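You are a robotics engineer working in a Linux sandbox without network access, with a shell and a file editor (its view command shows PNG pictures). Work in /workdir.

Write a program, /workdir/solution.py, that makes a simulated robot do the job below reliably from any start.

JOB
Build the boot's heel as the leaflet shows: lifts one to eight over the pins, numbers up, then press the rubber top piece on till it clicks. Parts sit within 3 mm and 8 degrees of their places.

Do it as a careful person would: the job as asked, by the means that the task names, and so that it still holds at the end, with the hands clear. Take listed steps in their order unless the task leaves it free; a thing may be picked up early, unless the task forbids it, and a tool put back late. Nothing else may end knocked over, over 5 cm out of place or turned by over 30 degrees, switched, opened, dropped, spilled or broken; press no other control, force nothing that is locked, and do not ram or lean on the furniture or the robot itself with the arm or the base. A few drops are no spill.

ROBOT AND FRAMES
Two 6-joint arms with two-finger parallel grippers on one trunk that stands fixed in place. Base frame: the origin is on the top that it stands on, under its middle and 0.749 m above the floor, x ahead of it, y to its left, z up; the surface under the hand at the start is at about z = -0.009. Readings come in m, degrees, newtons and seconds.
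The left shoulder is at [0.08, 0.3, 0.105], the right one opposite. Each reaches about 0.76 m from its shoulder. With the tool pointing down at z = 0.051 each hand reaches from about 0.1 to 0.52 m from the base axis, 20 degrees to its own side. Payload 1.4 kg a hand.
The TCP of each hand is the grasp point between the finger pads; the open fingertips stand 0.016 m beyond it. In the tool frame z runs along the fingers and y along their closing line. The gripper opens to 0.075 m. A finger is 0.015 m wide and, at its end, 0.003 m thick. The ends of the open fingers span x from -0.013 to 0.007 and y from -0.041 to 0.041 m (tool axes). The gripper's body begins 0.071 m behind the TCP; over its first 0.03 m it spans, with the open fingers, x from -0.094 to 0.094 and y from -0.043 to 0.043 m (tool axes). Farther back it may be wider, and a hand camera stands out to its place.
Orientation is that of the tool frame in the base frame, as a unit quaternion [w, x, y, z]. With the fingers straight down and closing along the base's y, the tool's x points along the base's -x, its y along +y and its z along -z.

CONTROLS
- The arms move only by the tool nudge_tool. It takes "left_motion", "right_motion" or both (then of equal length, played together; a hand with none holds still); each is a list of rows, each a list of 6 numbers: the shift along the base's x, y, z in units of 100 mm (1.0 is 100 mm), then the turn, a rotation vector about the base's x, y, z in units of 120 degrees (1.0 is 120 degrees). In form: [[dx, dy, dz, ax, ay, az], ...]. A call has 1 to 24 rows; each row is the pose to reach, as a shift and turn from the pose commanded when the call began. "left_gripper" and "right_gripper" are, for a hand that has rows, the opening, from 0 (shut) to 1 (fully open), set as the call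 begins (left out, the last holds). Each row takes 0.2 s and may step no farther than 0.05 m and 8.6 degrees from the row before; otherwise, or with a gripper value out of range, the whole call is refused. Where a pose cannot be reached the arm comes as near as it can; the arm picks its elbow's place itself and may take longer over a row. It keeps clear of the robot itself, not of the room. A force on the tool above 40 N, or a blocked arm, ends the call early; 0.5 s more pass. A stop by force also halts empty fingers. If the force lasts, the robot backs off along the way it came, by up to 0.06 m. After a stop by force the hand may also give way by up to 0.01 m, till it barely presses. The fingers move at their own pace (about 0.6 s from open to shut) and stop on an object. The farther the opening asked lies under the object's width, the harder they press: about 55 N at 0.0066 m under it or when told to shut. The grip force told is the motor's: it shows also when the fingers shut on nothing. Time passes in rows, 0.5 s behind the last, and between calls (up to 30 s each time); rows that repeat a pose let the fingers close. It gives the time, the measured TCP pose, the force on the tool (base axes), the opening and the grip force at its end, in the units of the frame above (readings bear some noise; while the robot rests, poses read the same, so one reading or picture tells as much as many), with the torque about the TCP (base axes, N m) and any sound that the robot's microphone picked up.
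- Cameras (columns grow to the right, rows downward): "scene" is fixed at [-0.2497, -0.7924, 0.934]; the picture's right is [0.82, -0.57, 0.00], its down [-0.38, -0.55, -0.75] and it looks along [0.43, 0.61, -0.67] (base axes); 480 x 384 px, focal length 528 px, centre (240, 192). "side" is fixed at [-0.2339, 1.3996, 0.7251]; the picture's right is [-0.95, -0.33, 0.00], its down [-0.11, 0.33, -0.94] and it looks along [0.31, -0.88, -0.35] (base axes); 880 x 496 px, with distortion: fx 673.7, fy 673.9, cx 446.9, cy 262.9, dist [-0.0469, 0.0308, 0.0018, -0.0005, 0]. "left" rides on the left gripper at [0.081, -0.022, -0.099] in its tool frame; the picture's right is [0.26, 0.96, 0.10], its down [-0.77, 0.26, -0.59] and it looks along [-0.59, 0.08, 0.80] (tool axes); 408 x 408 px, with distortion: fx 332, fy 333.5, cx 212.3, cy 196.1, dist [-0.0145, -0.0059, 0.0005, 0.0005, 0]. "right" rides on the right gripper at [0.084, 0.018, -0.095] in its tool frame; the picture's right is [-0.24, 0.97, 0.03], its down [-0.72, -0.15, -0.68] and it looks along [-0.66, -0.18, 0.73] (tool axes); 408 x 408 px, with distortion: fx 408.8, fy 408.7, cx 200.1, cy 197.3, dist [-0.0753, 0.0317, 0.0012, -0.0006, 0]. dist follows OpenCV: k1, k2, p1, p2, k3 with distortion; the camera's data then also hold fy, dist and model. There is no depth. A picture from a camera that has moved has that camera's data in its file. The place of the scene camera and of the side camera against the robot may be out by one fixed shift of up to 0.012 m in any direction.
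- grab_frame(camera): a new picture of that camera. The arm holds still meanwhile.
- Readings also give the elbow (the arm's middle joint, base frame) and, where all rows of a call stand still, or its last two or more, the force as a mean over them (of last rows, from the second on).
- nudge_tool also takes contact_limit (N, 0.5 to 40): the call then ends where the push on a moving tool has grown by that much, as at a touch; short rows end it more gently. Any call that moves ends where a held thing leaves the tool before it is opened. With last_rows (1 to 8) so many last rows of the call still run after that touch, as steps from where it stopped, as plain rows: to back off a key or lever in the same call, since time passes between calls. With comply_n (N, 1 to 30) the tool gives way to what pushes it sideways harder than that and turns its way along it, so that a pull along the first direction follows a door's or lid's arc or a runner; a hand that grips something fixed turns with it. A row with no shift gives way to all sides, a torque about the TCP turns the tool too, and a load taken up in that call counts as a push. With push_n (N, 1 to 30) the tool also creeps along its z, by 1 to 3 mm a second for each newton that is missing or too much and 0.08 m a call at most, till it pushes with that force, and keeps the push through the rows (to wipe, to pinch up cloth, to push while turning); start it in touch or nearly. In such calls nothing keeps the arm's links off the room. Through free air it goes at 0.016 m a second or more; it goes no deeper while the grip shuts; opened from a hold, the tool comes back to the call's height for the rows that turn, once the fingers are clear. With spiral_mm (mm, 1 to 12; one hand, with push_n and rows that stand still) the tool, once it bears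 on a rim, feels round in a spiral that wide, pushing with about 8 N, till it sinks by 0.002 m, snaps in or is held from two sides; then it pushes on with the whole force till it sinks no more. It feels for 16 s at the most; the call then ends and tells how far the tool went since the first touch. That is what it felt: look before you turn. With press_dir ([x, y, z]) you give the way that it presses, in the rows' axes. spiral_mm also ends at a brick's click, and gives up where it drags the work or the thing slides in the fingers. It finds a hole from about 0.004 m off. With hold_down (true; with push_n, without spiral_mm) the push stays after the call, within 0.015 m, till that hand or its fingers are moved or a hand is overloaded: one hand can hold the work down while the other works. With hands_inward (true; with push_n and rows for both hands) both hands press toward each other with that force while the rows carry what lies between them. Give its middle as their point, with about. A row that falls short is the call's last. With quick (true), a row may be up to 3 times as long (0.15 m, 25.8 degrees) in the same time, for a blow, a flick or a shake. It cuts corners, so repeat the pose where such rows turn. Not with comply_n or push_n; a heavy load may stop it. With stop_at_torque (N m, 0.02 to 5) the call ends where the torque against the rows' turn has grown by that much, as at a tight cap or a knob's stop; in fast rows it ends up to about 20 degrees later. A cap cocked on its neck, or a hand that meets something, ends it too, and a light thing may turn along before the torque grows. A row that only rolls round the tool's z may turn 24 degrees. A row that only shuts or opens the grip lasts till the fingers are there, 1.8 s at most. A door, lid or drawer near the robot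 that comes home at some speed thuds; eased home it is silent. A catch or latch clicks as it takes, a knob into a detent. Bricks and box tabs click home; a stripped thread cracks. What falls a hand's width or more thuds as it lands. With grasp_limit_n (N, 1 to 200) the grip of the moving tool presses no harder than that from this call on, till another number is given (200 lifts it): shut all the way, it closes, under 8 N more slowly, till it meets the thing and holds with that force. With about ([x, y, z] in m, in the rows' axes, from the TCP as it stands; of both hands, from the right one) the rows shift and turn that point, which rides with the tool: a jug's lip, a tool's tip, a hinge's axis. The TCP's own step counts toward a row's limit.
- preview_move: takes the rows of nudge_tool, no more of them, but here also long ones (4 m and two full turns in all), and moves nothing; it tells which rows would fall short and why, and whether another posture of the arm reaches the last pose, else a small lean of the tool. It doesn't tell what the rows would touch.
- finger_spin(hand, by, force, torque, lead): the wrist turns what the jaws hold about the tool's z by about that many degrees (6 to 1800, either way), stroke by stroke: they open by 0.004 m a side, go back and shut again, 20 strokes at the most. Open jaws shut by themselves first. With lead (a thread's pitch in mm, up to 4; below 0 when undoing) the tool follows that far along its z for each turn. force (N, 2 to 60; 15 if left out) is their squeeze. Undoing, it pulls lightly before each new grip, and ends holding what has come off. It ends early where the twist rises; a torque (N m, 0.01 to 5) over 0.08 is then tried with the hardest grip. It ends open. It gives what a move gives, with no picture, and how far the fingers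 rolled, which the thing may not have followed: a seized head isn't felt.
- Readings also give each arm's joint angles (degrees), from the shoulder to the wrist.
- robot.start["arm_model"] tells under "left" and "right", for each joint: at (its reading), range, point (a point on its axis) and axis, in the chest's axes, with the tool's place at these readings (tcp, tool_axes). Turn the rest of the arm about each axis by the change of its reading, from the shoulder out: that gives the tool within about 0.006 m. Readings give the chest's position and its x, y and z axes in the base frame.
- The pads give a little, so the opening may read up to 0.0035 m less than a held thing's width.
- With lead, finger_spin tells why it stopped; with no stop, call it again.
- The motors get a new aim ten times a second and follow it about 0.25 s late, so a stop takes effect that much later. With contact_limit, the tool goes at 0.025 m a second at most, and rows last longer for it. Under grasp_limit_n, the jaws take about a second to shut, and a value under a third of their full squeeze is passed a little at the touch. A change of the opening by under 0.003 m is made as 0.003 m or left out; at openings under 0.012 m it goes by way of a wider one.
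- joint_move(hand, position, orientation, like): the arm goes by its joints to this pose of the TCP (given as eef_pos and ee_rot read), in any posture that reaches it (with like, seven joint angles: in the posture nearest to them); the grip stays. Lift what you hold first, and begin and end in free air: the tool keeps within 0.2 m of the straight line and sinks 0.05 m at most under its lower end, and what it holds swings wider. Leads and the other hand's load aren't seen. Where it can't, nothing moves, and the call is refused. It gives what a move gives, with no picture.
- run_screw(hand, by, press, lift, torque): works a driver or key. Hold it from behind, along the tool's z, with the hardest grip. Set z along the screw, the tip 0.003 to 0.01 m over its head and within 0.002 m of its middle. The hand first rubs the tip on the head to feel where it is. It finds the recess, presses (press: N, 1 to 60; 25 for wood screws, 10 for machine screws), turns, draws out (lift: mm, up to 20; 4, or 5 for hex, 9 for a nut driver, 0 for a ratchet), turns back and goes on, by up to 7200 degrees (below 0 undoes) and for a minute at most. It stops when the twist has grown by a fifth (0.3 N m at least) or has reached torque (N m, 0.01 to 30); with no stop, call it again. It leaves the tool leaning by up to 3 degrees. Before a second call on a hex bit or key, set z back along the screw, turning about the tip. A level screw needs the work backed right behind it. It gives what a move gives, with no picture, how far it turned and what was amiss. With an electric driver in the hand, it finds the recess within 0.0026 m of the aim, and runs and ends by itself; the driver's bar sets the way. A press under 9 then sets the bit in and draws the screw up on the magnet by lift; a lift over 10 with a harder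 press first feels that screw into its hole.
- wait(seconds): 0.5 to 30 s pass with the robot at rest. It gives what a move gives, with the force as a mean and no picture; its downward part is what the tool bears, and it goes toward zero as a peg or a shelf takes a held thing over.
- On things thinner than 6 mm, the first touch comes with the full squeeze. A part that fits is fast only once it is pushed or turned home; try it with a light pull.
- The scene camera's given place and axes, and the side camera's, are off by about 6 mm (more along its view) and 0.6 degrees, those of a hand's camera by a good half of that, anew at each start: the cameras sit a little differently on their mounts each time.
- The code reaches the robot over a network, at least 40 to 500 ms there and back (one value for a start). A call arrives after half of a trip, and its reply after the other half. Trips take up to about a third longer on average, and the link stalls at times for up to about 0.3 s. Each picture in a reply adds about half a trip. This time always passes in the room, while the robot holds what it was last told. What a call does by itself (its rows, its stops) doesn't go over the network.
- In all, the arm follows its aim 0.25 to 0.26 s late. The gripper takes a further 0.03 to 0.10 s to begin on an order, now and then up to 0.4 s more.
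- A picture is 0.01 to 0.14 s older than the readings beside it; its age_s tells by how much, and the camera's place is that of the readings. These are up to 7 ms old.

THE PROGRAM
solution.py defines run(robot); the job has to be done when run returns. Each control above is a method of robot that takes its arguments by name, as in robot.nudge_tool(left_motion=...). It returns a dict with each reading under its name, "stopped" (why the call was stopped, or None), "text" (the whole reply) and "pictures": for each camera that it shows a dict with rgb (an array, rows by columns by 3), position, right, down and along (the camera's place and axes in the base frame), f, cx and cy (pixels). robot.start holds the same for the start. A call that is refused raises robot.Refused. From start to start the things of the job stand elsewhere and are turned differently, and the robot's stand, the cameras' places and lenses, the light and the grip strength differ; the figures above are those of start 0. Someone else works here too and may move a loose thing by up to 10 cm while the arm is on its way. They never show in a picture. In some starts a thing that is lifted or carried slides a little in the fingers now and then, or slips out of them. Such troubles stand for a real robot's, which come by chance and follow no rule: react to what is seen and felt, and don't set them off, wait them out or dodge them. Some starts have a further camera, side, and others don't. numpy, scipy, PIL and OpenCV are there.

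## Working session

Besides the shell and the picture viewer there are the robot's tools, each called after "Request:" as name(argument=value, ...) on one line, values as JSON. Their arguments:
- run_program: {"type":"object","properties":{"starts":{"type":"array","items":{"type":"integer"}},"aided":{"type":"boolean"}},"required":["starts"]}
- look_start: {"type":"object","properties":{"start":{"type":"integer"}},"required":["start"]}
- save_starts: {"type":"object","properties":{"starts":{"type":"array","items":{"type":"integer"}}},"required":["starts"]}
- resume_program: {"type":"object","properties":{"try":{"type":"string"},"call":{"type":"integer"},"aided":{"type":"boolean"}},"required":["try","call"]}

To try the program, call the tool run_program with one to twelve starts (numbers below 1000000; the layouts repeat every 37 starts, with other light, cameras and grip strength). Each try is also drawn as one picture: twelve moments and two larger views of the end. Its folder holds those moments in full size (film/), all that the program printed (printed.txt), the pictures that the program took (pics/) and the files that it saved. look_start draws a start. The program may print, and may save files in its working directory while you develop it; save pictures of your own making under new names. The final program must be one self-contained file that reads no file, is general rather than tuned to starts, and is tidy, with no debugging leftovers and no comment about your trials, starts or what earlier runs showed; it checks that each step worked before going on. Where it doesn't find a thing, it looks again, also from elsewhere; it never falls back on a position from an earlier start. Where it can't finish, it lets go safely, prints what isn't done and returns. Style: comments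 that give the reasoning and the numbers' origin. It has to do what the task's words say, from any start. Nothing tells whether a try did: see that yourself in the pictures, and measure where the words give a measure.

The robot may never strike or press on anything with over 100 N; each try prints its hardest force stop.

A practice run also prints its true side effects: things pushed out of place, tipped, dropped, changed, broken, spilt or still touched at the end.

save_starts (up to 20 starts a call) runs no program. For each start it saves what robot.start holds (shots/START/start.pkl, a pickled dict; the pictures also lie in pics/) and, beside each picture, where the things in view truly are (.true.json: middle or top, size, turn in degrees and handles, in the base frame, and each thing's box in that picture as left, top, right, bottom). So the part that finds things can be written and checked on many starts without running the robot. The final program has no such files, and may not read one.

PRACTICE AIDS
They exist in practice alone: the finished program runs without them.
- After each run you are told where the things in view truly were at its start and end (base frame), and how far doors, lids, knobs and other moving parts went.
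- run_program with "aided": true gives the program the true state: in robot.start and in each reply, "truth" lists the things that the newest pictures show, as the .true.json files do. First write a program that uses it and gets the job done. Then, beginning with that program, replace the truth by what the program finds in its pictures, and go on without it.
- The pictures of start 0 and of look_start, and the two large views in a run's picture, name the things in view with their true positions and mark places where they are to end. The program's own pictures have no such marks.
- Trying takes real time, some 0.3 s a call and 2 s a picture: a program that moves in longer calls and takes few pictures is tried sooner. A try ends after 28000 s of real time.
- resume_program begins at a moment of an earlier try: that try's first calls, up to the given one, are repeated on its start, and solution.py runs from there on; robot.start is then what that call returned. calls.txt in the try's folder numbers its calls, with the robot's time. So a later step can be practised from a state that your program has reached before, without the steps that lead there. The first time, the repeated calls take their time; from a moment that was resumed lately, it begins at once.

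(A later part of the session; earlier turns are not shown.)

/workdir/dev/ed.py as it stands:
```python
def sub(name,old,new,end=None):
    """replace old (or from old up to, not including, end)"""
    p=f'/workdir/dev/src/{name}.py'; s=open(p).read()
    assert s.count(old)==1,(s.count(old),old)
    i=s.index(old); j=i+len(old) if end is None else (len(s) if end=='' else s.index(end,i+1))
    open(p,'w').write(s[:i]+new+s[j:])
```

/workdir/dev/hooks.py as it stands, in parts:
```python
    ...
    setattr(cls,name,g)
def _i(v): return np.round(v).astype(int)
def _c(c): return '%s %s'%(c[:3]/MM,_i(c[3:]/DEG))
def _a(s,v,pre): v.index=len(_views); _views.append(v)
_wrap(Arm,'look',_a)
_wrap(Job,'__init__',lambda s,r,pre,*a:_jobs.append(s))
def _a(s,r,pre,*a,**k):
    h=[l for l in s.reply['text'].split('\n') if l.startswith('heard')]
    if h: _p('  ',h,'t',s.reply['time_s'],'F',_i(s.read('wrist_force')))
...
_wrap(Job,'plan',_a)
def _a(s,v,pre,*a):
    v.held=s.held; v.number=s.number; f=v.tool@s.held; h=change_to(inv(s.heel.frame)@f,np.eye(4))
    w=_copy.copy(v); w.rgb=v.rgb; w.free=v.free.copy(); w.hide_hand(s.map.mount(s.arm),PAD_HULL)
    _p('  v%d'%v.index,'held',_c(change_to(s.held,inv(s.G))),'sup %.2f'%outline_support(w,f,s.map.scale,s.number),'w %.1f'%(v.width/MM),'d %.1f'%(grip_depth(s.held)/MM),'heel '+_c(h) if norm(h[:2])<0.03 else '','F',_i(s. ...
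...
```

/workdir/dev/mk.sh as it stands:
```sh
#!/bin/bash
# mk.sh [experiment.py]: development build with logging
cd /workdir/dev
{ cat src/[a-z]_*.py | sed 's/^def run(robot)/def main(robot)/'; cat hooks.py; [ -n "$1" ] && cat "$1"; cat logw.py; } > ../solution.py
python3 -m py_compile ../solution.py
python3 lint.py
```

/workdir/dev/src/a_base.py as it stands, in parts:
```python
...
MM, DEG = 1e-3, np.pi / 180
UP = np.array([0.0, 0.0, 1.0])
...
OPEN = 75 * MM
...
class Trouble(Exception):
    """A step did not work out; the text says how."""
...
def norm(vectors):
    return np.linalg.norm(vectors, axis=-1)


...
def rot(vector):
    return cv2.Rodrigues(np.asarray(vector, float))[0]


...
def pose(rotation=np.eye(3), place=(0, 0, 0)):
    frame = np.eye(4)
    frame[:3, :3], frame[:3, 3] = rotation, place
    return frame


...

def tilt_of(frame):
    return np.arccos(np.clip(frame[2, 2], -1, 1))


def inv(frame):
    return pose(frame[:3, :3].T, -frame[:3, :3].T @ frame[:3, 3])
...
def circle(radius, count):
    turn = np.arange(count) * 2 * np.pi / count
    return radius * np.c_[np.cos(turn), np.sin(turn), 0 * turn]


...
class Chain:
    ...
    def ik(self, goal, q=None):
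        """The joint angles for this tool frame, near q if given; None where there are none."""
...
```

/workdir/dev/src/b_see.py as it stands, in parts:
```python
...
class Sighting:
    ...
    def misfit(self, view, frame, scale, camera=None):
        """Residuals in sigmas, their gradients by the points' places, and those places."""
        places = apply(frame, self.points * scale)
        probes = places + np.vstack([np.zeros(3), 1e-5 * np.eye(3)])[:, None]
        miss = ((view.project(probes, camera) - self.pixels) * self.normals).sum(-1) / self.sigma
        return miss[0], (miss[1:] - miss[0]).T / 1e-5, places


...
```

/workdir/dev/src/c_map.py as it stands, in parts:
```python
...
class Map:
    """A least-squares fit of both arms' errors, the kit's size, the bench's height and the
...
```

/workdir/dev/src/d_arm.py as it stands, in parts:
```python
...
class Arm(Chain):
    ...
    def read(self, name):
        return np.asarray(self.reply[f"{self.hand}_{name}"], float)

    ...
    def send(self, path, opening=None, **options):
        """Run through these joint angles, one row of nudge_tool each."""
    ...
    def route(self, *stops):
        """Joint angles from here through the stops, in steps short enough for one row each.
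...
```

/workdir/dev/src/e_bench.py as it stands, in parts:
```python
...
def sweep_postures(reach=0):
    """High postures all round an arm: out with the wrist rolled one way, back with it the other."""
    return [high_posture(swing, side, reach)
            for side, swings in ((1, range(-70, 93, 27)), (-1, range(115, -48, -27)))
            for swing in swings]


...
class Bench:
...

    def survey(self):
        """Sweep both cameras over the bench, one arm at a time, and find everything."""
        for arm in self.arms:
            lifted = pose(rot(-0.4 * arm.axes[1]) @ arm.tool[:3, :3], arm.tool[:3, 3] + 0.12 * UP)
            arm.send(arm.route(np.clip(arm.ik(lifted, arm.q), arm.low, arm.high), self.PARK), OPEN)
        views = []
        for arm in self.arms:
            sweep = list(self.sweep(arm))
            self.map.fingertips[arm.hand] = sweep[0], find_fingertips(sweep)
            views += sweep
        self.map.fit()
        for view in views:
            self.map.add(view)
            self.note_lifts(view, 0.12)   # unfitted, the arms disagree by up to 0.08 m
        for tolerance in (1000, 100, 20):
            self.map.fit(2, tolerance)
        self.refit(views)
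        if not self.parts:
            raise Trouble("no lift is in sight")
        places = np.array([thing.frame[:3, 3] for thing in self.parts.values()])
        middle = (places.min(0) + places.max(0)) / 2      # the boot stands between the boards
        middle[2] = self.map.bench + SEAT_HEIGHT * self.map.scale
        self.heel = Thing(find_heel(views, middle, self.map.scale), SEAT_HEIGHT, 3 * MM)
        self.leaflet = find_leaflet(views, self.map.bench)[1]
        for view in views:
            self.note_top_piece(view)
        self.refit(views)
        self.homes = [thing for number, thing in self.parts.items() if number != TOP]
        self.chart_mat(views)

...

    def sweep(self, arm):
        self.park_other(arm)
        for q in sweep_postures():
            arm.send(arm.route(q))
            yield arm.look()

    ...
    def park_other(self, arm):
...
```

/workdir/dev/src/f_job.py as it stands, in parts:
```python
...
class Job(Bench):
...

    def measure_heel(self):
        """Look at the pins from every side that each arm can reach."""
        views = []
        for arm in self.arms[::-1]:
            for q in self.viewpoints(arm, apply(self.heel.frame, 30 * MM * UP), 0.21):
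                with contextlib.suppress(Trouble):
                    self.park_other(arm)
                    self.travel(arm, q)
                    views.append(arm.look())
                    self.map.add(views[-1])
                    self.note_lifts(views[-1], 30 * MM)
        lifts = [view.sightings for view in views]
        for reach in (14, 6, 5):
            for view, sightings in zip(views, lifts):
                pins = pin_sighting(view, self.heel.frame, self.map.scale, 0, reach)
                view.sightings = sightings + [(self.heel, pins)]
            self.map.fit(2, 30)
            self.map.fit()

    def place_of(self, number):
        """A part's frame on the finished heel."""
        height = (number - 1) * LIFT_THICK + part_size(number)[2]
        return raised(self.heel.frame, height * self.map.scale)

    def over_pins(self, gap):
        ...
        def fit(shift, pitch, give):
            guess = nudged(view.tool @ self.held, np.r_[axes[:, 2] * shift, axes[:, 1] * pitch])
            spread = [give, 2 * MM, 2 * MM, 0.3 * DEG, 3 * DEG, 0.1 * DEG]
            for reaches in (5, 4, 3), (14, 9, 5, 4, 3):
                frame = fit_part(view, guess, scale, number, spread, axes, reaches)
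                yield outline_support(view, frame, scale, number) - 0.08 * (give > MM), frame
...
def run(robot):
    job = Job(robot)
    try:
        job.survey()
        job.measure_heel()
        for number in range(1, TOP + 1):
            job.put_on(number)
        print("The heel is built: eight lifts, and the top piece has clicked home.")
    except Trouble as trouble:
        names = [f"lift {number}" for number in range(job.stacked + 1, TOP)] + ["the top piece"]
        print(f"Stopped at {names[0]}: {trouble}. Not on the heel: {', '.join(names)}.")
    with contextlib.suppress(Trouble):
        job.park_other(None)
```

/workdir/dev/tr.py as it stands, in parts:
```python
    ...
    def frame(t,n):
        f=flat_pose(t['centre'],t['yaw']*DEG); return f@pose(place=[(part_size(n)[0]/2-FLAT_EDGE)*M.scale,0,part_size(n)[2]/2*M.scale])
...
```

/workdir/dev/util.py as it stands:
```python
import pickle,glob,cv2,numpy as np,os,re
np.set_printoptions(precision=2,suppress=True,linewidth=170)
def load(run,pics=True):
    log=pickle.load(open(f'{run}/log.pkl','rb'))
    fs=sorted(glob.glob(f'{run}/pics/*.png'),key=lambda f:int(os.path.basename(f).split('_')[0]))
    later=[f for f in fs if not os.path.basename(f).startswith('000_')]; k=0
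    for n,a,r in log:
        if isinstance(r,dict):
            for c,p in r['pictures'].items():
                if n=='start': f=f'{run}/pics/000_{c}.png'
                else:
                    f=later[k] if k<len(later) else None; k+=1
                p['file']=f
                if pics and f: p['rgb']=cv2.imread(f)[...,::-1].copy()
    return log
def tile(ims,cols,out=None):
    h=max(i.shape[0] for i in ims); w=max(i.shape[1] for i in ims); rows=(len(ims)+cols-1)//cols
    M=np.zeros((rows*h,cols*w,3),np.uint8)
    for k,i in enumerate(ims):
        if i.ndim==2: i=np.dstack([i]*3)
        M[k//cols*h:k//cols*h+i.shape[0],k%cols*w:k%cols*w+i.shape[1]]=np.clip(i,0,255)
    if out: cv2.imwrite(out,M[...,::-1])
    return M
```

```bash
cd /workdir/dev && cat src/c_map.py; cat ed.py; cat sum.py; cat logw.py; python3 - <<'E'
s=open('hooks.py').read()
s=s.replace("def _a(s,v,pre):\n    v.held=s.held","def _a(s,v,pre,*a):\n    v.held=s.held")
open('hooks.py','w').write(s)
E
./mk.sh
```

```text
# ---------------------------------------------------------------------------------- the map

class Thing:
    """Something whose frame Map fits. It is taken to lie level at `height` (over the bench, at
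    middle size), give or take `leeway` and `tilt`. For a lift on the pins, the height counts
    from the `heel`."""

    def __init__(self, frame, height, leeway=0.3 * MM, tilt=0.1 * DEG, heel=None):
        self.frame, self.height, self.heel = frame, height, heel
        self.leeway, self.tilt = leeway, tilt
        self.upturned = False             # a part's outline is the same from both faces


class Map:
    """A least-squares fit of both arms' errors, the kit's size, the bench's height and the
    things' frames to all sightings so far."""

    # An arm's errors: how large each may be, and what it is on average. Both come from fitting
    # camera poses that were measured on the lifts' holes.
    SPREAD = np.r_[np.array([1, 1, 1, 2.5, 2.5, 2.5]) * DEG,          # the joints' zeros
                   np.array([0.01, 0.3, 0.4, 0.5, 0.5, 0.01]) * DEG,  # sag per lever of the hand
                   np.full(6, 0.08 * DEG),                            # backlash
                   np.full(12, 0.5 * DEG),                            # eccentric encoders
                   np.full(3, 4 * MM), np.full(3, 0.3 * DEG),         # the camera on the hand
                   np.full(3, 8 * MM), np.full(3, 0.7 * DEG)]         # the arm on the bench
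    USUAL = np.r_[np.zeros(6), np.array([0, 0.4, 0.5, 0.55, 0.6, 0]) * DEG,
                  np.array([0.17, 0.05, 0.02, 0.06, 0.02, 0.06]) * DEG, np.zeros(24)]
    JITTER = np.array([0.08, 0.04, 0.04, 0.06, 0.06, 0.06]) * DEG     # what that model leaves over
    SIZE = len(SPREAD)

    def __init__(self):
        self.errors = {hand: self.USUAL.copy() for hand in HANDS}
        self.scale, self.bench = 1.0, -5 * MM
        self.views, self.fingertips = [], {}

    def mount(self, arm):
        return nudged(arm.mount, self.errors[arm.hand][30:36])

    @staticmethod
    def joint_terms(arm, q, lag):
        """The matrix that turns an arm's first 30 errors into errors of its joint angles."""
        hand = apply(arm.fk(q), [-0.03, 0, -0.1])
        lever = -arm.jacobian(q, hand)[2] / [1, 0.3, 0.3, 0.1, 0.1, 0.1]
        lever[2] -= 0.9                   # the elbow's usual load counts as part of its zero
        swing = q - np.radians([0, 0, 90, 75, 90, 0])
        terms = np.ones(6), lever, np.clip(lag / (0.4 * DEG), -1, 1), np.sin(swing), np.cos(swing) - 1
        return np.hstack([np.diag(term) for term in terms])

    def true_tool(self, arm, q, lag=np.zeros(6), terms=None):
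        errors = self.errors[arm.hand]
        terms = self.joint_terms(arm, q, lag) if terms is None else terms
        foot = pose(place=arm.points[0])
        return nudged(foot, errors[36:]) @ inv(foot) @ arm.fk(q + terms @ errors[:30])

    def add(self, view):
        view.terms = self.joint_terms(view.arm, view.q, view.lag)
        view.jacobian = view.arm.jacobian(view.q, view.pose[:3, 3])
        view.jitter = np.zeros(6)
        self.place(view)
        view.hide_hand(self.mount(view.arm))
        self.views.append(view)

    def place(self, view):
        view.tool = self.true_tool(view.arm, view.q + view.jitter, terms=view.terms)
        view.pose = view.tool @ self.mount(view.arm)

    def fit(self, rounds=3, tolerance=3.0):
        """Gauss-Newton; residuals beyond `tolerance` sigmas count less and less."""
        views = [view for view in self.views if view.sightings]
        things = list(dict.fromkeys(thing for view in views for thing, _ in view.sightings))
        first = {"left": 2, "right": 2 + self.SIZE}
        first.update({thing: 2 + 2 * self.SIZE + 6 * i for i, thing in enumerate(things)})
        count = 2 + 2 * self.SIZE + 6 * len(things)
        for _ in range(rounds):
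            rows = self.prior_rows(things, first, count)
            normal, jitters = rows.T @ rows, []
            for view in views:
                rows, own = self.view_rows(view, first, count, tolerance)
                jitters.append(np.linalg.solve(own.T @ own, own.T @ rows))
                normal += rows.T @ (rows - own @ jitters[-1])     # the view's jitter drops out
            step = np.r_[-np.linalg.solve(normal[:-1, :-1], normal[:-1, -1]), 1]
            self.scale, self.bench = self.scale + step[0], self.bench + step[1]
            for hand in HANDS:
                self.errors[hand] += step[first[hand]:][:self.SIZE]
            for thing in things:
                thing.frame = nudged(thing.frame, step[first[thing]:][:6])
            for view, jitter in zip(views, jitters):
                view.jitter -= jitter @ step
                self.place(view)
        for view in self.views:
            if not view.sightings:
                self.place(view)

    def prior_rows(self, things, first, count):
        """What is known beforehand, as rows of gradients with the residual in the last column."""
        rows = np.c_[np.eye(count), np.zeros(count)]
        rows[0, -1], rows[1, -1] = self.scale - 1, self.bench + 5 * MM
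        spread = np.r_[0.03, 8 * MM, self.SPREAD, self.SPREAD,
                       np.tile([0.05, 0.05, 0.05, 1, 1, 1], len(things))]
        tips = []
        for hand in HANDS:
            rows[first[hand]:first[hand] + self.SIZE, -1] = self.errors[hand] - self.USUAL
        for hand, (view, sighting) in self.fingertips.items():
            mount = self.mount(view.arm)
            miss, gradient, places = sighting.misfit(view, np.eye(4), 1, mount)
            tips.append(np.c_[np.zeros((len(miss), count)), miss])
            tips[-1][:, first[hand] + 30:][:, :6] = -by_change(gradient, places, mount[:3, 3])
        for thing in things:
            z = first[thing] + 2
            if thing.heel:                # the holes leave 0.8 mm of play round the pins
                own = slice(z - 2, z + 4)
                rows[own, first[thing.heel]:][:, :6], rows[z, 0] = -np.eye(6), -thing.height
                rows[own, -1] = change_to(thing.frame, raised(thing.heel.frame, thing.height * self.scale))
                spread[own] = 0.4 * MM, 0.4 * MM, thing.leeway, 0.2 * DEG, 0.2 * DEG, 2.5 * DEG
            else:
                rows[z, :2] = -thing.height, -1
                rows[z, -1] = thing.frame[2, 3] - self.bench - thing.height * self.scale
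                rows[z + 1:z + 3, -1] = np.cross(UP, thing.frame[:3, 2])[:2]
                # The leeway widens where the pictures keep saying that it lies otherwise.
                spread[z:z + 3] = np.hypot([thing.leeway, thing.tilt, thing.tilt],
                                           rows[z:z + 3, -1] / 3)
        return np.vstack([rows / spread[:, None]] + tips)

    def view_rows(self, view, first, count, tolerance):
        """A view's rows as in prior_rows, and their gradients by its own joint jitter."""
        arm, camera = view.arm, view.pose[:3, 3]
        rows = [np.c_[np.zeros((6, count)), view.jitter / self.JITTER]]
        own = [np.diag(1 / self.JITTER)]
        for thing, sighting in view.sightings:
            miss, gradient, places = sighting.misfit(view, thing.frame, self.scale)
            weight = (1 + (miss / tolerance) ** 2) ** -0.5
            miss, gradient = miss * weight, gradient * weight[:, None]
            by_camera = -by_change(gradient, places, camera)
            own.append(by_camera @ view.jacobian)
            block = np.c_[np.zeros((len(miss), count)), miss]
            block[:, 0] = (gradient * (places - thing.frame[:3, 3])).sum(1) / self.scale
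            block[:, first[thing]:][:, :6] = by_change(gradient, places, thing.frame[:3, 3])
            block[:, first[arm.hand]:][:, :self.SIZE] = np.c_[
                own[-1] @ view.terms, by_camera @ np.kron(np.eye(2), view.tool[:3, :3]),
                -by_change(gradient, places, arm.points[0])]
            rows.append(block)
        return np.vstack(rows), np.vstack(own)


def sub(name,old,new,end=None):
    """replace old (or from old up to, not including, end)"""
    p=f'/workdir/dev/src/{name}.py'; s=open(p).read()
    assert s.count(old)==1,(s.count(old),old)
    i=s.index(old); j=i+len(old) if end is None else (len(s) if end=='' else s.index(end,i+1))
    open(p,'w').write(s[:i]+new+s[j:])
"""one line per part"""
import sys,glob,re
for d in sorted(glob.glob('/workdir/runs/%s_start*'%sys.argv[1]),key=lambda d:int(d.split('start')[1])):
    out=''
    try: L=open(d+'/trace.txt').read().split('\n')
    except OSError: continue
    for l in L:
        w=l.split()
        if not w: continue
        if l[0]!=' ': out+=' | %s%s%s/%s%s '%(w[0],w[1][0].upper(),w[2],w[3],('r' if 'REST' in l else '')+'U'*('UPTURNED' in l))
        elif w[0]=='threaded': out+='T' if w[1]=='True' else 'x'
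        elif w[0]=='PRESS': out+='s' if 'spiral' in l else 'P'
        elif 'heard' in l: out+='<%s %s>'%(l.split("heard: ")[1].split("'")[0],l.split()[-1][:-1])
        elif w[0]=='!!': out+='!(%s)'%' '.join(w[2:]).replace('after ','').replace('stopped in row ','')[-60:]
        elif w[0]=='preview': out+='~'
        elif w[0]=='refused': out+='^'
        elif w[0]=='search': out+='?'+w[-1]
        elif w[1]=='home' and w[2]=='False': out+='[nohome %s]'%w[0]
        elif w[1]=='number' and float(w[3])<0.87: out+='[n%s %s]'%(w[3],w[0])
    print(d.split('start')[1],out)

import pickle as _pk, time as _tm
class Logged:
    def __init__(s, robot):
        s._r=robot; s.start=robot.start; s.Refused=robot.Refused; s.log=[('start',{},s._strip(robot.start))]
    def _strip(s,r):
        r=dict(r); r['pictures']={c:{k:v for k,v in p.items() if k!='rgb'} for c,p in r.get('pictures',{}).items()}; return r
    def __getattr__(s,n):
        f=getattr(s._r,n)
        def g(**k):
            try: r=f(**k)
            except s.Refused as e:
                s.log.append((n,k,'refused: '+str(e))); raise
            s.log.append((n,k,s._strip(r))); return r
        return g
    def note(s,*a): s.log.append(('note',a,None))
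    def save(s): _pk.dump(s.log,open('log.pkl','wb'))
def run(robot):
    r=Logged(robot)
    try: main(r)
    finally: r.save(); _dump()
UNUSED tilt_of
```

Request:
run_program(starts=[14], aided=true)

```text
start 14: the program ran to its end; ended at 3085 s after 2122 calls; force stops 0; side effects: none; picture: runs/026_start14/film.png
truly, at the start (base frame, m): heel lift middle [0.41, -0.395, 0.019], turned 174.0 degrees; heel lift middle [0.078, 0.085, 0.019], turned 145.0 degrees; heel lift middle [0.199, 0.084, 0.019], turned 121.0 degrees; heel lift middle [0.133, 0.027, 0.019], turned -23.0 degrees; heel lift middle [0.362, -0.286, 0.019], turned -10.0 degrees; heel lift middle [0.44, -0.317, 0.019], turned -35.0 degrees; heel lift middle [0.334, -0.369, 0.019], turned 154.0 degrees; heel lift middle [0.145, 0.149, 0.019], turned -56.0 degrees; rubber top piece middle [0.016, -0.171, 0.003], turned 171.0 degrees; ribbed board middle [0.383, -0.342, 0.008], turned -24.0 degrees; sealed cement tin middle [0.333, 0.487, 0.059], turned 86.0 degrees; heel leaflet middle [0.514, 0.142, 0.134], turned -46.0 degrees; ribbed board middle [0.14, 0.083, 0.008], turned -48.0 degrees
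truly, at the end (base frame, m): heel lift middle [0.214, -0.021, 0.121], turned -47.0 degrees; heel lift middle [0.214, -0.022, 0.126], turned -47.0 degrees; heel lift middle [0.215, -0.023, 0.131], turned -48.0 degrees; heel lift middle [0.216, -0.023, 0.137], turned -47.0 degrees; heel lift middle [0.216, -0.024, 0.143], turned -48.0 degrees; heel lift middle [0.217, -0.024, 0.148], turned -46.0 degrees; heel lift middle [0.217, -0.025, 0.154], turned -48.0 degrees; heel lift middle [0.218, -0.025, 0.159], turned -47.0 degrees; rubber top piece middle [0.016, -0.171, 0.003], turned 171.0 degrees; sealed cement tin middle [0.333, 0.487, 0.059], turned 86.0 degrees; ribbed board middle [0.389, -0.343, 0.008], turned -25.0 degrees
Part 9: there is no clear way.
Part 9: the hand does not get there.
Part 9: the hand does not get there.
Part 9: there is no clear way.
Part 9: the hand does not get there.
Part 9: the hand does not get there.
Part 9: there is no clear way.
Part 9: the hand does not get there.
Part 9: there is no clear way.
Part 9: the hand does not get there.
Part 9: there is no clear way.
Part 9: there is no clear way.
Part 9: there is no clear way.
Part 9: the hand does not get there.
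Part 9: there is no clear way.
Stopped at the top piece: fifteen attempts have failed. Not on the heel: the top piece.
```

```bash
cd /workdir/dev && export OMP_NUM_THREADS=1; python3 sum.py 026; grep -n "^9" -A3 ../runs/026_start14/trace.txt | cut -c1-260 | head -60
```

```text
14  | 1R90/18 T | 2L90/18r  | 2L0/18 T | 3L-90/-12r  | 3L0/24 T | 4R0/30r  | 4R90/18 T | 5R90/18 T | 6R90/18 T | 7R90/18 T | 8R90/18 T^^^^^^^^^^^^^^^^^^^^^^^^^^^^^^^^ | 9R0/-12r ~~~~~~~~~~~~~~~!(there is no clear way (v105))^^^^^^^^^^^^^^^^^^^^^^^^^^^^^^^^^ | 9R0/-24r !(the hand does not get there (v106))^^^^^^^^^^^^^^^^^^^^^^^^^^^^^^^^^^^^^^^^^^^ | 9R0/-30r !(the hand does not get there (v107))^^^^^^^^^^^^^^^^^^^^^^^^^^^^^^^^^^^^^^^^ | 9R0/-18r ~~!(there is no clear way (v107))^^^^^^^^^^^^^^^^^^^^^^^^^^^^^^^^^^^^^^^ | 9R0/-24r ~!(the hand does not get there (v108))^^^^^^^^^^^^^^^^^^^^^^^^^^^^^^^^^^^^^^^^^ | 9R0/-30r ~!(the hand does not get there (v109))^^^^^^^^^^^^^^^^^^^^^^^^^^^^^^^^^^^^ | 9R-90/6r ~~~~~~~~~~~~~~~~~~~~!(there is no clear way (v109))^^^^^^^^^^^^^^^^^^^^^^^^^^^^^^^^^^^^^^^^^^ | 9R0/-36r ~!(the hand does not get there (v110))^^^^^^^^^^^^^^^^^^^^^^^^^^^^^^^^^^^^^ | 9R-90/0r ~~~~~~~~~~~~~~~~~~~!(there is no clear way (v110))^^^^^^^^^^^^^^^^^^^^^^^^^^^^^^^^^^^^^^^^^^ | 9R0/-24r !(the hand does not get there (v111))^^^^^^^^^^^^^^^^^^^^^^^^^^^^^^^^^^^^^ | 9R-90/12r ~~~~~~~~~~~~~~~~~~~~!(there is no clear way (v111))^^^^^^^^^^^^^^^^^^^^^^^^^^^^^^^^^^^^^^^^^^ | 9R0/18r ~~~~~~~~~~~~~~~~~~~~!(there is no clear way (v111))^^^^^^^^^^^^^^^^^^^^^^^^^^^^^^^^^^^^^^^^ | 9R-90/0r ~~~~~~~~~~~~~~~~~~~!(there is no clear way (v111))^^^^^^^^^^^^^^^^^^^^^^^^^^^^^^^^^^^^^^^^^^^^^ | 9R0/-36r ~!(the hand does not get there (v112))^^^^^^^^^^^^^^^^^^^^^^^^^^^^^^^^^^^^^^^^^^^^ | 9R0/0r ~~~~~~~~~~~~~~~~~~~~!(there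 is no clear way (v112))
117:9 right 0 -12 move at [  23 -171    8] tilt 0  REST [400  40   5] t 960 cpu 61
118-  preview right hand would fall short: row 24 (row 24: the arm would meet the robot's body; short by 0.009 m and 9.0 degrees; no clear posture reaches the last pose from here; it does with the tool turned by [-
119-  preview right hand would fall short: row 24 (row 24: the arm would meet the robot's body; short by 0.007 m and 0.0 degrees; no clear posture reaches the last pose from here; it does with the tool turned by [-
120-  preview right hand would fall short: row 24 (row 24: the arm would meet the robot's body; short by 0.008 m and 0.0 degrees; no clear posture reaches the last pose from here; it does with the tool turned by [-
--
167:9 right 0 -24 move at [  23 -171    8] tilt 0  REST [400  40   5] t 1075 cpu 72
168-  !! take the hand does not get there (after v106)
169-  refused right [  24 -170    6]
170-  refused right [  24 -170    6]
--
212:9 right 0 -30 move at [  24 -170    8] tilt 0  REST [400  40   5] t 1239 cpu 87
213-  !! take the hand does not get there (after v107)
214-  refused right [  24 -170    6]
215-  refused right [  24 -170    6]
--
254:9 right 0 -18 move at [  24 -170    8] tilt 0  REST [400  40   5] t 1401 cpu 102
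255-  preview right hand would fall short: row 24 (row 24: the arm would meet the robot's body; short by 0.003 m and 2.0 degrees; no clear posture reaches the last pose from here; it does with the tool turned by [-
256-  preview right hand would fall short: row 24 (row 24: the arm would meet the robot's body; short by 0.003 m and 1.0 degrees; no clear posture reaches the last pose from here; it does with the tool turned by [-
257-  !! travel there is no clear way (after v107)
--
297:9 right 0 -24 move at [  24 -170    8] tilt 0  REST [400  40   5] t 1528 cpu 117
298-  preview right hand would fall short: row 9 (row 9: joint 4 at its end (1 is at the shoulder); short by 0.042 m and 19.0 degrees; another posture of the arm reaches the last pose)
299-  !! take the hand does not get there (after v108)
300-  refused right [  24 -170    6]
--
341:9 right 0 -30 move at [  24 -170    8] tilt 0  REST [400  40   5] t 1690 cpu 132
342-  preview right hand would fall short: row 9 (row 9: joint 4 at its end (1 is at the shoulder); short by 0.05 m and 23.0 degrees; another posture of the arm reaches the last pose)
343-  !! take the hand does not get there (after v109)
344-  refused right [  24 -170    6]
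--
380:9 right -90 6 move at [  24 -170    8] tilt 0  REST [320  40   5] t 1834 cpu 147
381-  preview right hand would fall short: row 23, 24 (row 23: the arm would meet the robot's body; short by 0.005 m and 2.0 degrees; no clear posture reaches the last pose from here; it does with the tool turned b
382-  preview right hand would fall short: row 23, 24 (row 23: the arm would meet the robot's body; short by 0.006 m and 0.0 degrees; no clear posture reaches the last pose from here; it does with the tool turned b
383-  preview right hand would fall short: row 24 (row 24: the arm would meet the robot's body; short by 0.013 m and 0.0 degrees; no clear posture reaches the last pose from here; it does with the tool turned by [-
--
444:9 right 0 -36 move at [  24 -170    8] tilt 0  REST [400  40   5] t 1975 cpu 165
445-  preview right hand would fall short: row 9 (row 9: joint 4 at its end (1 is at the shoulder); short by 0.055 m and 24.0 degrees; another posture of the arm reaches the last pose)
446-  !! take the hand does not get there (after v110)
447-  refused right [  24 -170    6]
--
484:9 right -90 0 move at [  24 -170    8] tilt 0  REST [320  40   5] t 2126 cpu 182
485-  preview right hand would fall short: row 23, 24 (row 23: the arm would meet the robot's body; short by 0.006 m and 3.0 degrees; no clear posture reaches the last pose from here; it does with the tool turned b
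486-  preview right hand would fall short: row 16, 17, 18, 19, 20, 21, 22, 23, 24 (row 16: the arm would meet the robot's body; short by 0.022 m and 17.0 degrees; no clear posture reaches the last pose from here; i
487-  preview right hand would fall short: row 23, 24 (row 23: the arm would meet the robot's body; short by 0.004 m and 0.0 degrees; no clear posture reaches the last pose from here; it does with the tool turned b
--
547:9 right 0 -24 move at [  24 -170    8] tilt 0  REST [400  40   5] t 2270 cpu 201
548-  !! take the hand does not get there (after v111)
549-  refused right [  24 -170    6]
550-  refused right [  24 -170    6]
--
586:9 right -90 12 move at [  24 -170    8] tilt 0  REST [320  40   5] t 2424 cpu 222
587-  preview right hand would fall short: row 23, 24 (row 23: the arm would meet the robot's body; short by 0.006 m and 3.0 degrees; no clear posture reaches the last pose from here; it does with the tool turned b
588-  preview right hand would fall short: row 23, 24 (row 23: the arm would meet the robot's body; short by 0.007 m and 0.0 degrees; no clear posture reaches the last pose from here; it does with the tool turned b
589-  preview right hand would fall short: row 24 (row 24: the arm would meet the robot's body; short by 0.013 m and 0.0 degrees; no clear posture reaches the last pose from here; it does with the tool turned by [-
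--
650:9 right 0 18 move at [  24 -170    8] tilt 0  REST [400  40   5] t 2573 cpu 244
651-  preview right hand would fall short: row 24 (row 24: the arm would meet the robot's body; short by 0.012 m and 7.0 degrees; no clear posture reaches the last pose from here; it does with the tool turned by [-
652-  preview right hand would fall short: row 24 (row 24: the arm would meet the robot's body; short by 0.013 m and 0.0 degrees; no clear posture reaches the last pose from here; it does with the tool turned by [-
653-  preview right hand would fall short: row 24 (row 24: the arm would meet the robot's body; short by 0.013 m and 0.0 degrees; no clear posture reaches the last pose from here; it does with the tool turned by [-
--
```

View /workdir/runs/026_start14/film.png

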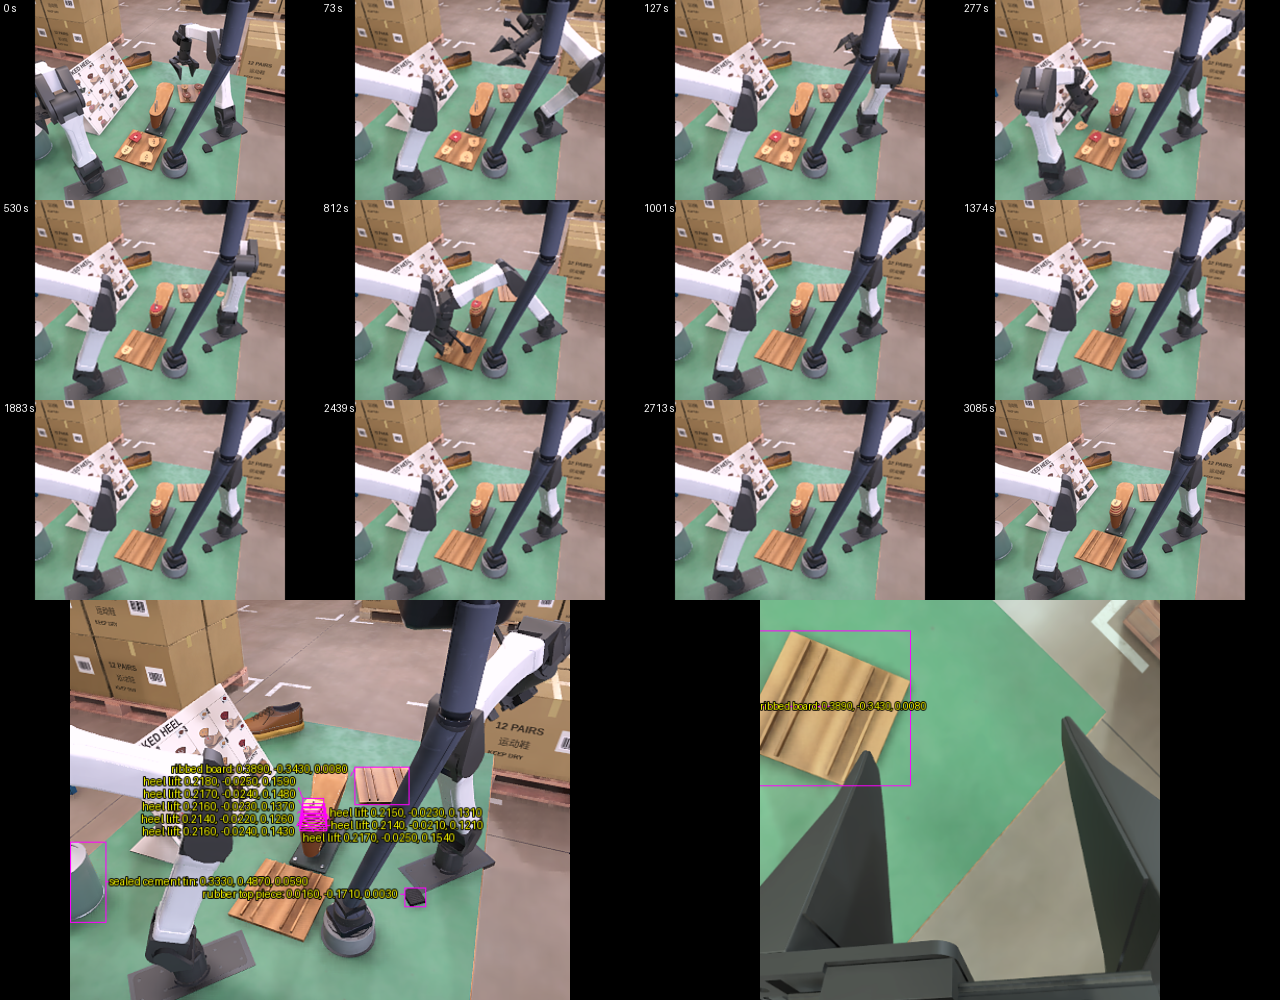

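```bash
cd /workdir/dev && export OMP_NUM_THREADS=1; cat st.py; cat t4.py; python3 - <<'E'
import glob,json,pickle,numpy as np
for s in range(37):
    T={}
    for f in glob.glob(f'/workdir/shots/{s}/pics/*.true.json'):
        j=json.load(open(f))
        L=j if isinstance(j,list) else j.get('things',j)
        for t in L:
            if 'top piece' in t['name']: T=t
    st=pickle.load(open(f'/workdir/shots/{s}/start.pkl','rb'))
    if T:
        p=np.array(T.get('middle',T.get('top')))
        d=[np.linalg.norm((p-np.array(st['arm_model'][h]['point'][0]))[:2]) for h in('left','right')]
        print(s,p,np.round(d,2),T.get('turn',T.get('turned')))
print(st['arm_model']['left'])
E
```

```text
import sys,time,json,glob
exec(''.join(open(f).read() for f in sorted(glob.glob('/workdir/dev/src/[a-z]_*.py'))))
from util import *
class _G(tuple):
    def __new__(c,*a): return tuple.__new__(c,a)
def mk(cls,d):
    o=cls.__new__(cls); o.__dict__.update(d); return o
class U(pickle.Unpickler):
    def find_class(s,m,n): return _G if n=='Grasp' else globals()[n] if m in('<run_path>','__main__') else super().find_class(m,n)
def state(run,name='state.pkl'):
    if not run.startswith('/'): run='/workdir/runs/'+run
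    b,V=U(open(f'{run}/{name}','rb')).load()
    fs=sorted([f for f in glob.glob(f'{run}/pics/*.png') if re.search(r'/(?!000_)\d+_(left|right).png',f)],key=lambda f:int(os.path.basename(f).split('_')[0]))
    for i,v in enumerate(V):
        v.file=fs[i] if i<len(fs) else None; v.rgb=cv2.imread(v.file)[...,::-1].copy() if v.file else np.zeros((408,408,3),np.uint8); v.free=np.ones(v.rgb.shape[:2],np.uint8)
        v.hide_hand(b.map.mount(v.arm))
    return b,V
def truth(s):
    T=json.load(open(f'/workdir/shots/{s%37}/pics/000_scene.true.json'))['things']
    return [t for t in T if t['name']=='heel lift'],{t['name']:t for t in T}
def crop(v,point,half,zoom,marks=()):
    c=v.project(point); A=np.array([[-zoom,0,zoom*(c[0]+half)],[0,-zoom,zoom*(c[1]+half)]],float)
    im=cv2.warpAffine(v.rgb,A,(int(2*half*zoom),)*2,flags=cv2.INTER_CUBIC)
    for px,col in marks:
        for p in np.reshape(px,(-1,2)): cv2.circle(im,tuple((np.clip(A@np.r_[p,1],-999,9999)*16).round().astype(int).tolist()),20,col,-1,cv2.LINE_AA,4)
    cv2.putText(im,str(getattr(v,'index','')),(3,14),0,0.5,(255,255,0),1)
    return im
_state=state
def state(run,name='state.pkl'):
    b,V=_state(run,name)
    b.failed=[]
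    if isinstance(b.clutter,np.ndarray): b.clutter=KDTree(b.clutter[:,:2])
    return b,V
from st import *
for a in sys.argv[1:]:
    run,n=a.split(':'); b,V=state(run,'state0.pkl'); b.number=n=int(n); f=b.parts[n].frame; o=[]
    for k in range(1,n): del b.parts[k]
    print(a,(apply(inv(b.heel.frame),f[:3,3])/MM).round(),round(yaw_of(inv(b.heel.frame)@f)/DEG))
    for g in b.grasps(f):
        qs=[g.arm.aim(raised(f@g.tool,h)) for h in (0.045,0)]
        if any(q is None for q in qs): continue
        R=np.array([b.room(g.arm.balls(q)) for q in qs])
        o.append((round(R.min()/MM),g.arm.hand[0],round(np.arctan2(-g.tool[0,1],g.tool[1,1])/DEG),round(np.arcsin(-g.tool[2,0])/DEG),g.use[0],int(R.min(0).argmin()),(R.min(1)/MM).round().tolist()))
    for x in sorted(o)[::-1][:7]: print('  ',x)Traceback (most recent call last):
  File "<stdin>", line 12, in <module>
TypeError: unsupported operand type(s) for -: 'NoneType' and 'float'
```

```bash
cd /workdir/dev && export OMP_NUM_THREADS=1; python3 - <<'E'
import glob,json,pickle,numpy as np
o=[]
for s in range(37):
    T={}
    for f in glob.glob(f'/workdir/shots/{s}/pics/*.true.json'):
        for t in json.load(open(f))['things']:
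            if 'top piece' in t['name']: T=t
    st=pickle.load(open(f'/workdir/shots/{s}/start.pkl','rb'))
    if s==0: print(T)
    if T:
        p=np.array([v for k,v in T.items() if isinstance(v,list) and len(v)==3][0])
        d=[np.linalg.norm((p-np.array(st['arm_model'][h]['point'][0]))[:2]) for h in('left','right')]
        o.append((round(min(d),2),s,p[:2].tolist()))
print(sorted(o)[:14])
print(st['arm_model']['left'])
E
```

```text
{'name': 'rubber top piece', 'centre': [0.153, 0.173, -0.004], 'size': [0.043, 0.038, 0.009], 'yaw': 57.0, 'tilt': 0, 'foot_top_z': [-0.009, 0.0]}
[(np.float64(0.11), 19, [0.155, 0.255]), (np.float64(0.12), 1, [0.163, 0.247]), (np.float64(0.12), 17, [0.115, 0.19]), (np.float64(0.14), 14, [0.016, -0.171]), (np.float64(0.15), 33, [0.194, 0.374]), (np.float64(0.16), 0, [0.153, 0.173]), (np.float64(0.17), 13, [0.214, 0.369]), (np.float64(0.17), 22, [0.194, 0.407]), (np.float64(0.19), 9, [0.199, 0.426]), (np.float64(0.19), 32, [0.089, 0.116]), (np.float64(0.2), 31, [0.244, 0.227]), (np.float64(0.22), 18, [0.123, -0.088]), (np.float64(0.22), 26, [0.231, 0.158]), (np.float64(0.25), 16, [0.295, 0.377])]
{'at': [0.5, 25.06, 0.0, 76.15, 79.37, 89.34, 0.54], 'range': [[-148.0, 173.0], [-88.0, 118.0], [0.0, 0.0], [2.0, 175.0], [-88.0, 88.0], [2.0, 178.0], [-118.0, 118.0]], 'point': [[0.06, 0.3, -0.0409], [0.08, 0.2998, 0.0], [0.08, 0.2998, 0.0], [0.1918, 0.2988, 0.2392], [0.4438, 0.2966, 0.2504], [0.4826, 0.2963, 0.176], [0.4427, 0.2962, 0.1411]], 'axis': [[0.0, 0.0, -1.0], [0.0088, 1.0, 0.0], [0.0, 0.0, 0.0], [0.0088, 1.0, 0.0], [0.0088, 1.0, 0.0], [0.9999, -0.0088, -0.0102], [0.0103, 0.0114, 0.9999]], 'slides': [False, False, False, False, False, False, False], 'tcp': [0.3974, 0.2947, 0.0106], 'tool_axes': [[-0.9999, -0.0007, 0.0103], [-0.0008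, 0.9999, -0.0114], [-0.0103, -0.0114, -0.9999]]}
```

```bash
cd /workdir/dev && export OMP_NUM_THREADS=1; rm -f /tmp/o.png; python3 - <<'E'
import pickle,numpy as np,cv2
ims=[]
for s,c in((0,'scene'),(0,'side'),(3,'scene'),(5,'scene')):
    st=pickle.load(open(f'/workdir/shots/{s}/start.pkl','rb'))
    p=st['pictures'][c]; im=np.array(p['rgb']).copy(); z=2 if c=='scene' else 1.5
    im=cv2.resize(im,None,fx=z,fy=z,interpolation=cv2.INTER_CUBIC)
    def pr(X):
        d=np.array(X)-p['position']; return tuple(((np.array([d@p['right'],d@p['down']])/(d@p['along'])*p['f']+[p['cx'],p['cy']])*z).round().astype(int).tolist())
    for h in np.arange(0,0.7,0.1):
        for x in (0,-0.1,-0.2): cv2.circle(im,pr([x,0,h]),2,(255,255,0) if x==0 else (255,0,0),-1)
    c0=np.array(pr([-0.05,0,0.3])); 
    M=np.float32([[1,0,170-c0[0]],[0,1,280-c0[1]]]); ims.append(cv2.warpAffine(im,M,(340,560)))
cv2.imwrite('/tmp/o.png',np.hstack(ims)[...,::-1])
E
```

```text
(no output)
```

View /tmp/o.png

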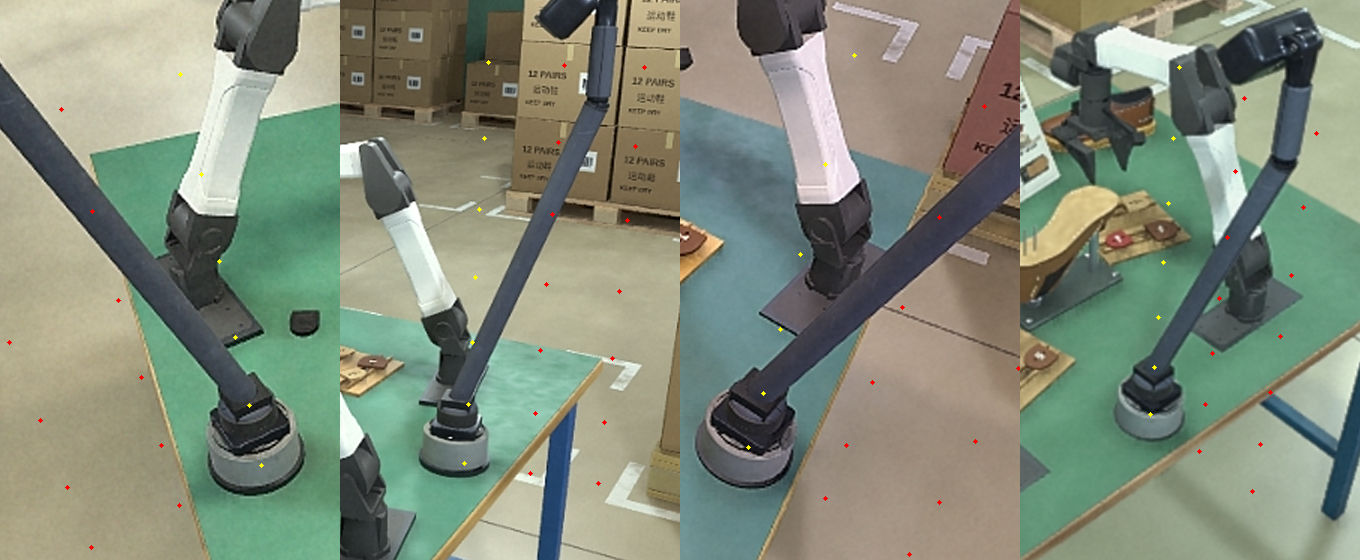

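```bash
cd /workdir/dev && export OMP_NUM_THREADS=1; python3 - <<'E'
from ed import sub
sub('e_bench','''        yield ground, (-60, -55, 0), (50, 55, 70)                 # the foot of the camera's pole
        yield ground, (-200, -25, 0), (20, 25, 500)
''','''        yield ground, (-45, -50, 0), (55, 50, 70)                 # the camera's pole leans back
        yield pose(rot([0, -20 * DEG, 0]), [0.01, 0, 0.1]), (-22, -22, -30), (22, 22, 500)
''')
E
python3 t4.py 026_start14:9; cat plans.py
```

```text
026_start14:9 [ -33. -248. -110.] -143
   (26, 'r', 0, -12, 'm', 9, [26.0, 28.0])
   (23, 'r', 0, -18, 'm', 11, [31.0, 23.0])
   (21, 'r', 0, -6, 'm', 9, [21.0, 26.0])
   (21, 'r', 0, -18, 'b', 9, [21.0, 23.0])
   (17, 'r', 0, -24, 'm', 11, [33.0, 17.0])
   (17, 'r', 0, -24, 'b', 11, [25.0, 17.0])
   (16, 'r', 0, 0, 'm', 9, [16.0, 22.0])
from st import *
Job.is_allowed=lambda *a:True
for run in sys.argv[1:]:
    b,V=state(run,'state0.pkl'); o=''
    for n in range(1,10):
        b.number=n; b.stacked=n-1; t=time.time()
        try: g,r=b.plan()
        except Trouble as e: o+=' %d %s'%(n,e); continue
        o+=' %d%s%d/%d'%(n,g.arm.hand[0].upper(),round(np.arctan2(-g.tool[0,1],g.tool[1,1])/DEG),round(np.arcsin(-g.tool[2,0])/DEG))+('' if r is None else '%s%s(%ds)'%(g.use[0],(r[:2,3]/MM).astype(int),time.time()-t))
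        del b.parts[n]
    print(run,o)
```

```bash
cd /workdir/dev && export OMP_NUM_THREADS=1; sed -i 's/for x in sorted(o)\[::-1\]\[:7\]/for x in sorted([x for x in o if x[1]=="l"])[::-1][:5]+sorted([x for x in o if x[1]=="r"])[::-1][:5]/' t4.py; python3 t4.py 026_start14:9
```

```text
026_start14:9 [ -33. -248. -110.] -143
   (14, 'l', 0, 18, 'm', 9, [14.0, 14.0])
   (13, 'l', 0, 12, 'b', 9, [13.0, 13.0])
   (9, 'l', 180, 18, 'b', 3, [10.0, 9.0])
   (9, 'l', 180, 12, 'm', 3, [9.0, 9.0])
   (8, 'l', 180, 6, 'm', 3, [8.0, 8.0])
   (26, 'r', 0, -12, 'm', 9, [26.0, 28.0])
   (23, 'r', 0, -18, 'm', 11, [31.0, 23.0])
   (21, 'r', 0, -6, 'm', 9, [21.0, 26.0])
   (21, 'r', 0, -18, 'b', 9, [21.0, 23.0])
   (17, 'r', 0, -24, 'm', 11, [33.0, 17.0])
```

```bash
cd /workdir/dev && export OMP_NUM_THREADS=1; python3 - <<'E'
from ed import sub
sub('e_bench','''    def survey(self):''','''    def unfold(self):
        """Draw both hands up from where they start, and park them."""
        for arm in self.arms:
            lifted = pose(rot(-0.4 * arm.axes[1]) @ arm.tool[:3, :3], arm.tool[:3, 3] + 0.12 * UP)
            arm.send(arm.route(np.clip(arm.ik(lifted, arm.q), arm.low, arm.high), self.PARK), OPEN)

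    def survey(self, reach):
        """Begin a new map: sweep both cameras over the bench, one arm at a time."""
        self.park_other(None)
        self.map, self.parts, self.homes, self.heel, views = Map(), {}, [], None, []
        for arm in self.arms:
            arm.world = self.map
            sweep = list(self.sweep(arm, reach))
''','''            self.map.fingertips[arm.hand]''')
sub('e_bench','''    def sweep(self, arm):
        self.park_other(arm)
        for q in sweep_postures():''','''    def sweep(self, arm, reach):
        self.park_other(arm)
        for q in sweep_postures(reach):''')
sub('f_job','''    def measure_heel(self):''','''    def find_all(self):
        """Find the kit and the pins; if need be once more, with the arms farther out."""
        self.unfold()
        for reach in (0, 15):
            try:
                self.survey(reach)
                return self.measure_heel()
            except Trouble as trouble:
                print(f"Looking round: {trouble}.")
        raise Trouble("the lifts and the pins were not found")

    def measure_heel(self):''')
sub('f_job','''            self.map.fit(2, 30)
            self.map.fit()

    def place_of''','''            self.map.fit(2, 30)
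            self.map.fit()
        misses = [view.sightings[-1][1].misfit(view, self.heel.frame, self.map.scale)[0]
                  for view in views]      # 16 points lie along each side of a pin
        if sum(np.sum(abs(miss) < 1.5) > 20 for miss in misses) < max(len(views) / 2, 2):
            raise Trouble("the pins do not show where the heel seemed to be")

    def place_of''')
sub('f_job','''        job.survey()
        job.measure_heel()
''','''        job.find_all()
''')
sub('a_base','''def tilt_of(frame):
    return np.arccos(np.clip(frame[2, 2], -1, 1))


''','')
s=open('hooks.py').read()
s=s.replace("def _i(v)","def tilt_of(frame): return np.arccos(np.clip(frame[2, 2], -1, 1))\ndef _i(v)",1)
open('hooks.py','w').write(s)
s=open('st.py').read()
s=s.replace("from util import *","from util import *\ndef tilt_of(frame): return np.arccos(np.clip(frame[2, 2], -1, 1))",1)
open('st.py','w').write(s)
s=open('sum.py').read()
s=s.replace("print(d.split('start')[1],out)","print(d.split('start')[1],re.sub(r'([~^])\\1{2,}',lambda m:m.group(1)+str(len(m.group(0))),out))")
open('sum.py','w').write(s)
E
./mk.sh; grep -h pins ../runs/02[146]*/trace.txt | cut -c1-60
```

```text
  pins [64, 66, 26, 33, 66, 66] parts [1, 2, 3, 4, 5, 6, 7, 
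  pins [66, 62, 56, 34] parts [1, 2, 3, 4, 5, 6, 7, 8, 9] sc
  pins [65, 60, 52, 34] parts [1, 2, 3, 4, 5, 6, 7, 8, 9] sc
  pins [65, 65, 31, 34, 64, 66] parts [1, 2, 3, 4, 5, 6, 7, 
  pins [66, 64, 55, 52, 33, 65] parts [1, 2, 3, 4, 5, 6, 7, 
  pins [64, 65, 32, 34, 66, 64] parts [1, 2, 3, 4, 5, 6, 7, 
  !! thread its holes do not find the pins (after v151)
  !! press_on its holes do not find the pins (after v191)
  pins [63, 65, 32, 34, 66, 66] parts [1, 2, 3, 4, 5, 6, 7, 
  !! press_on its holes do not find the pins (after v139)
  pins [56, 32, 60, 64, 60, 66] parts [1, 2, 3, 4, 5, 6, 7, 
  pins [66, 64, 53, 34] parts [1, 2, 3, 4, 5, 6, 7, 8, 9] sc
```

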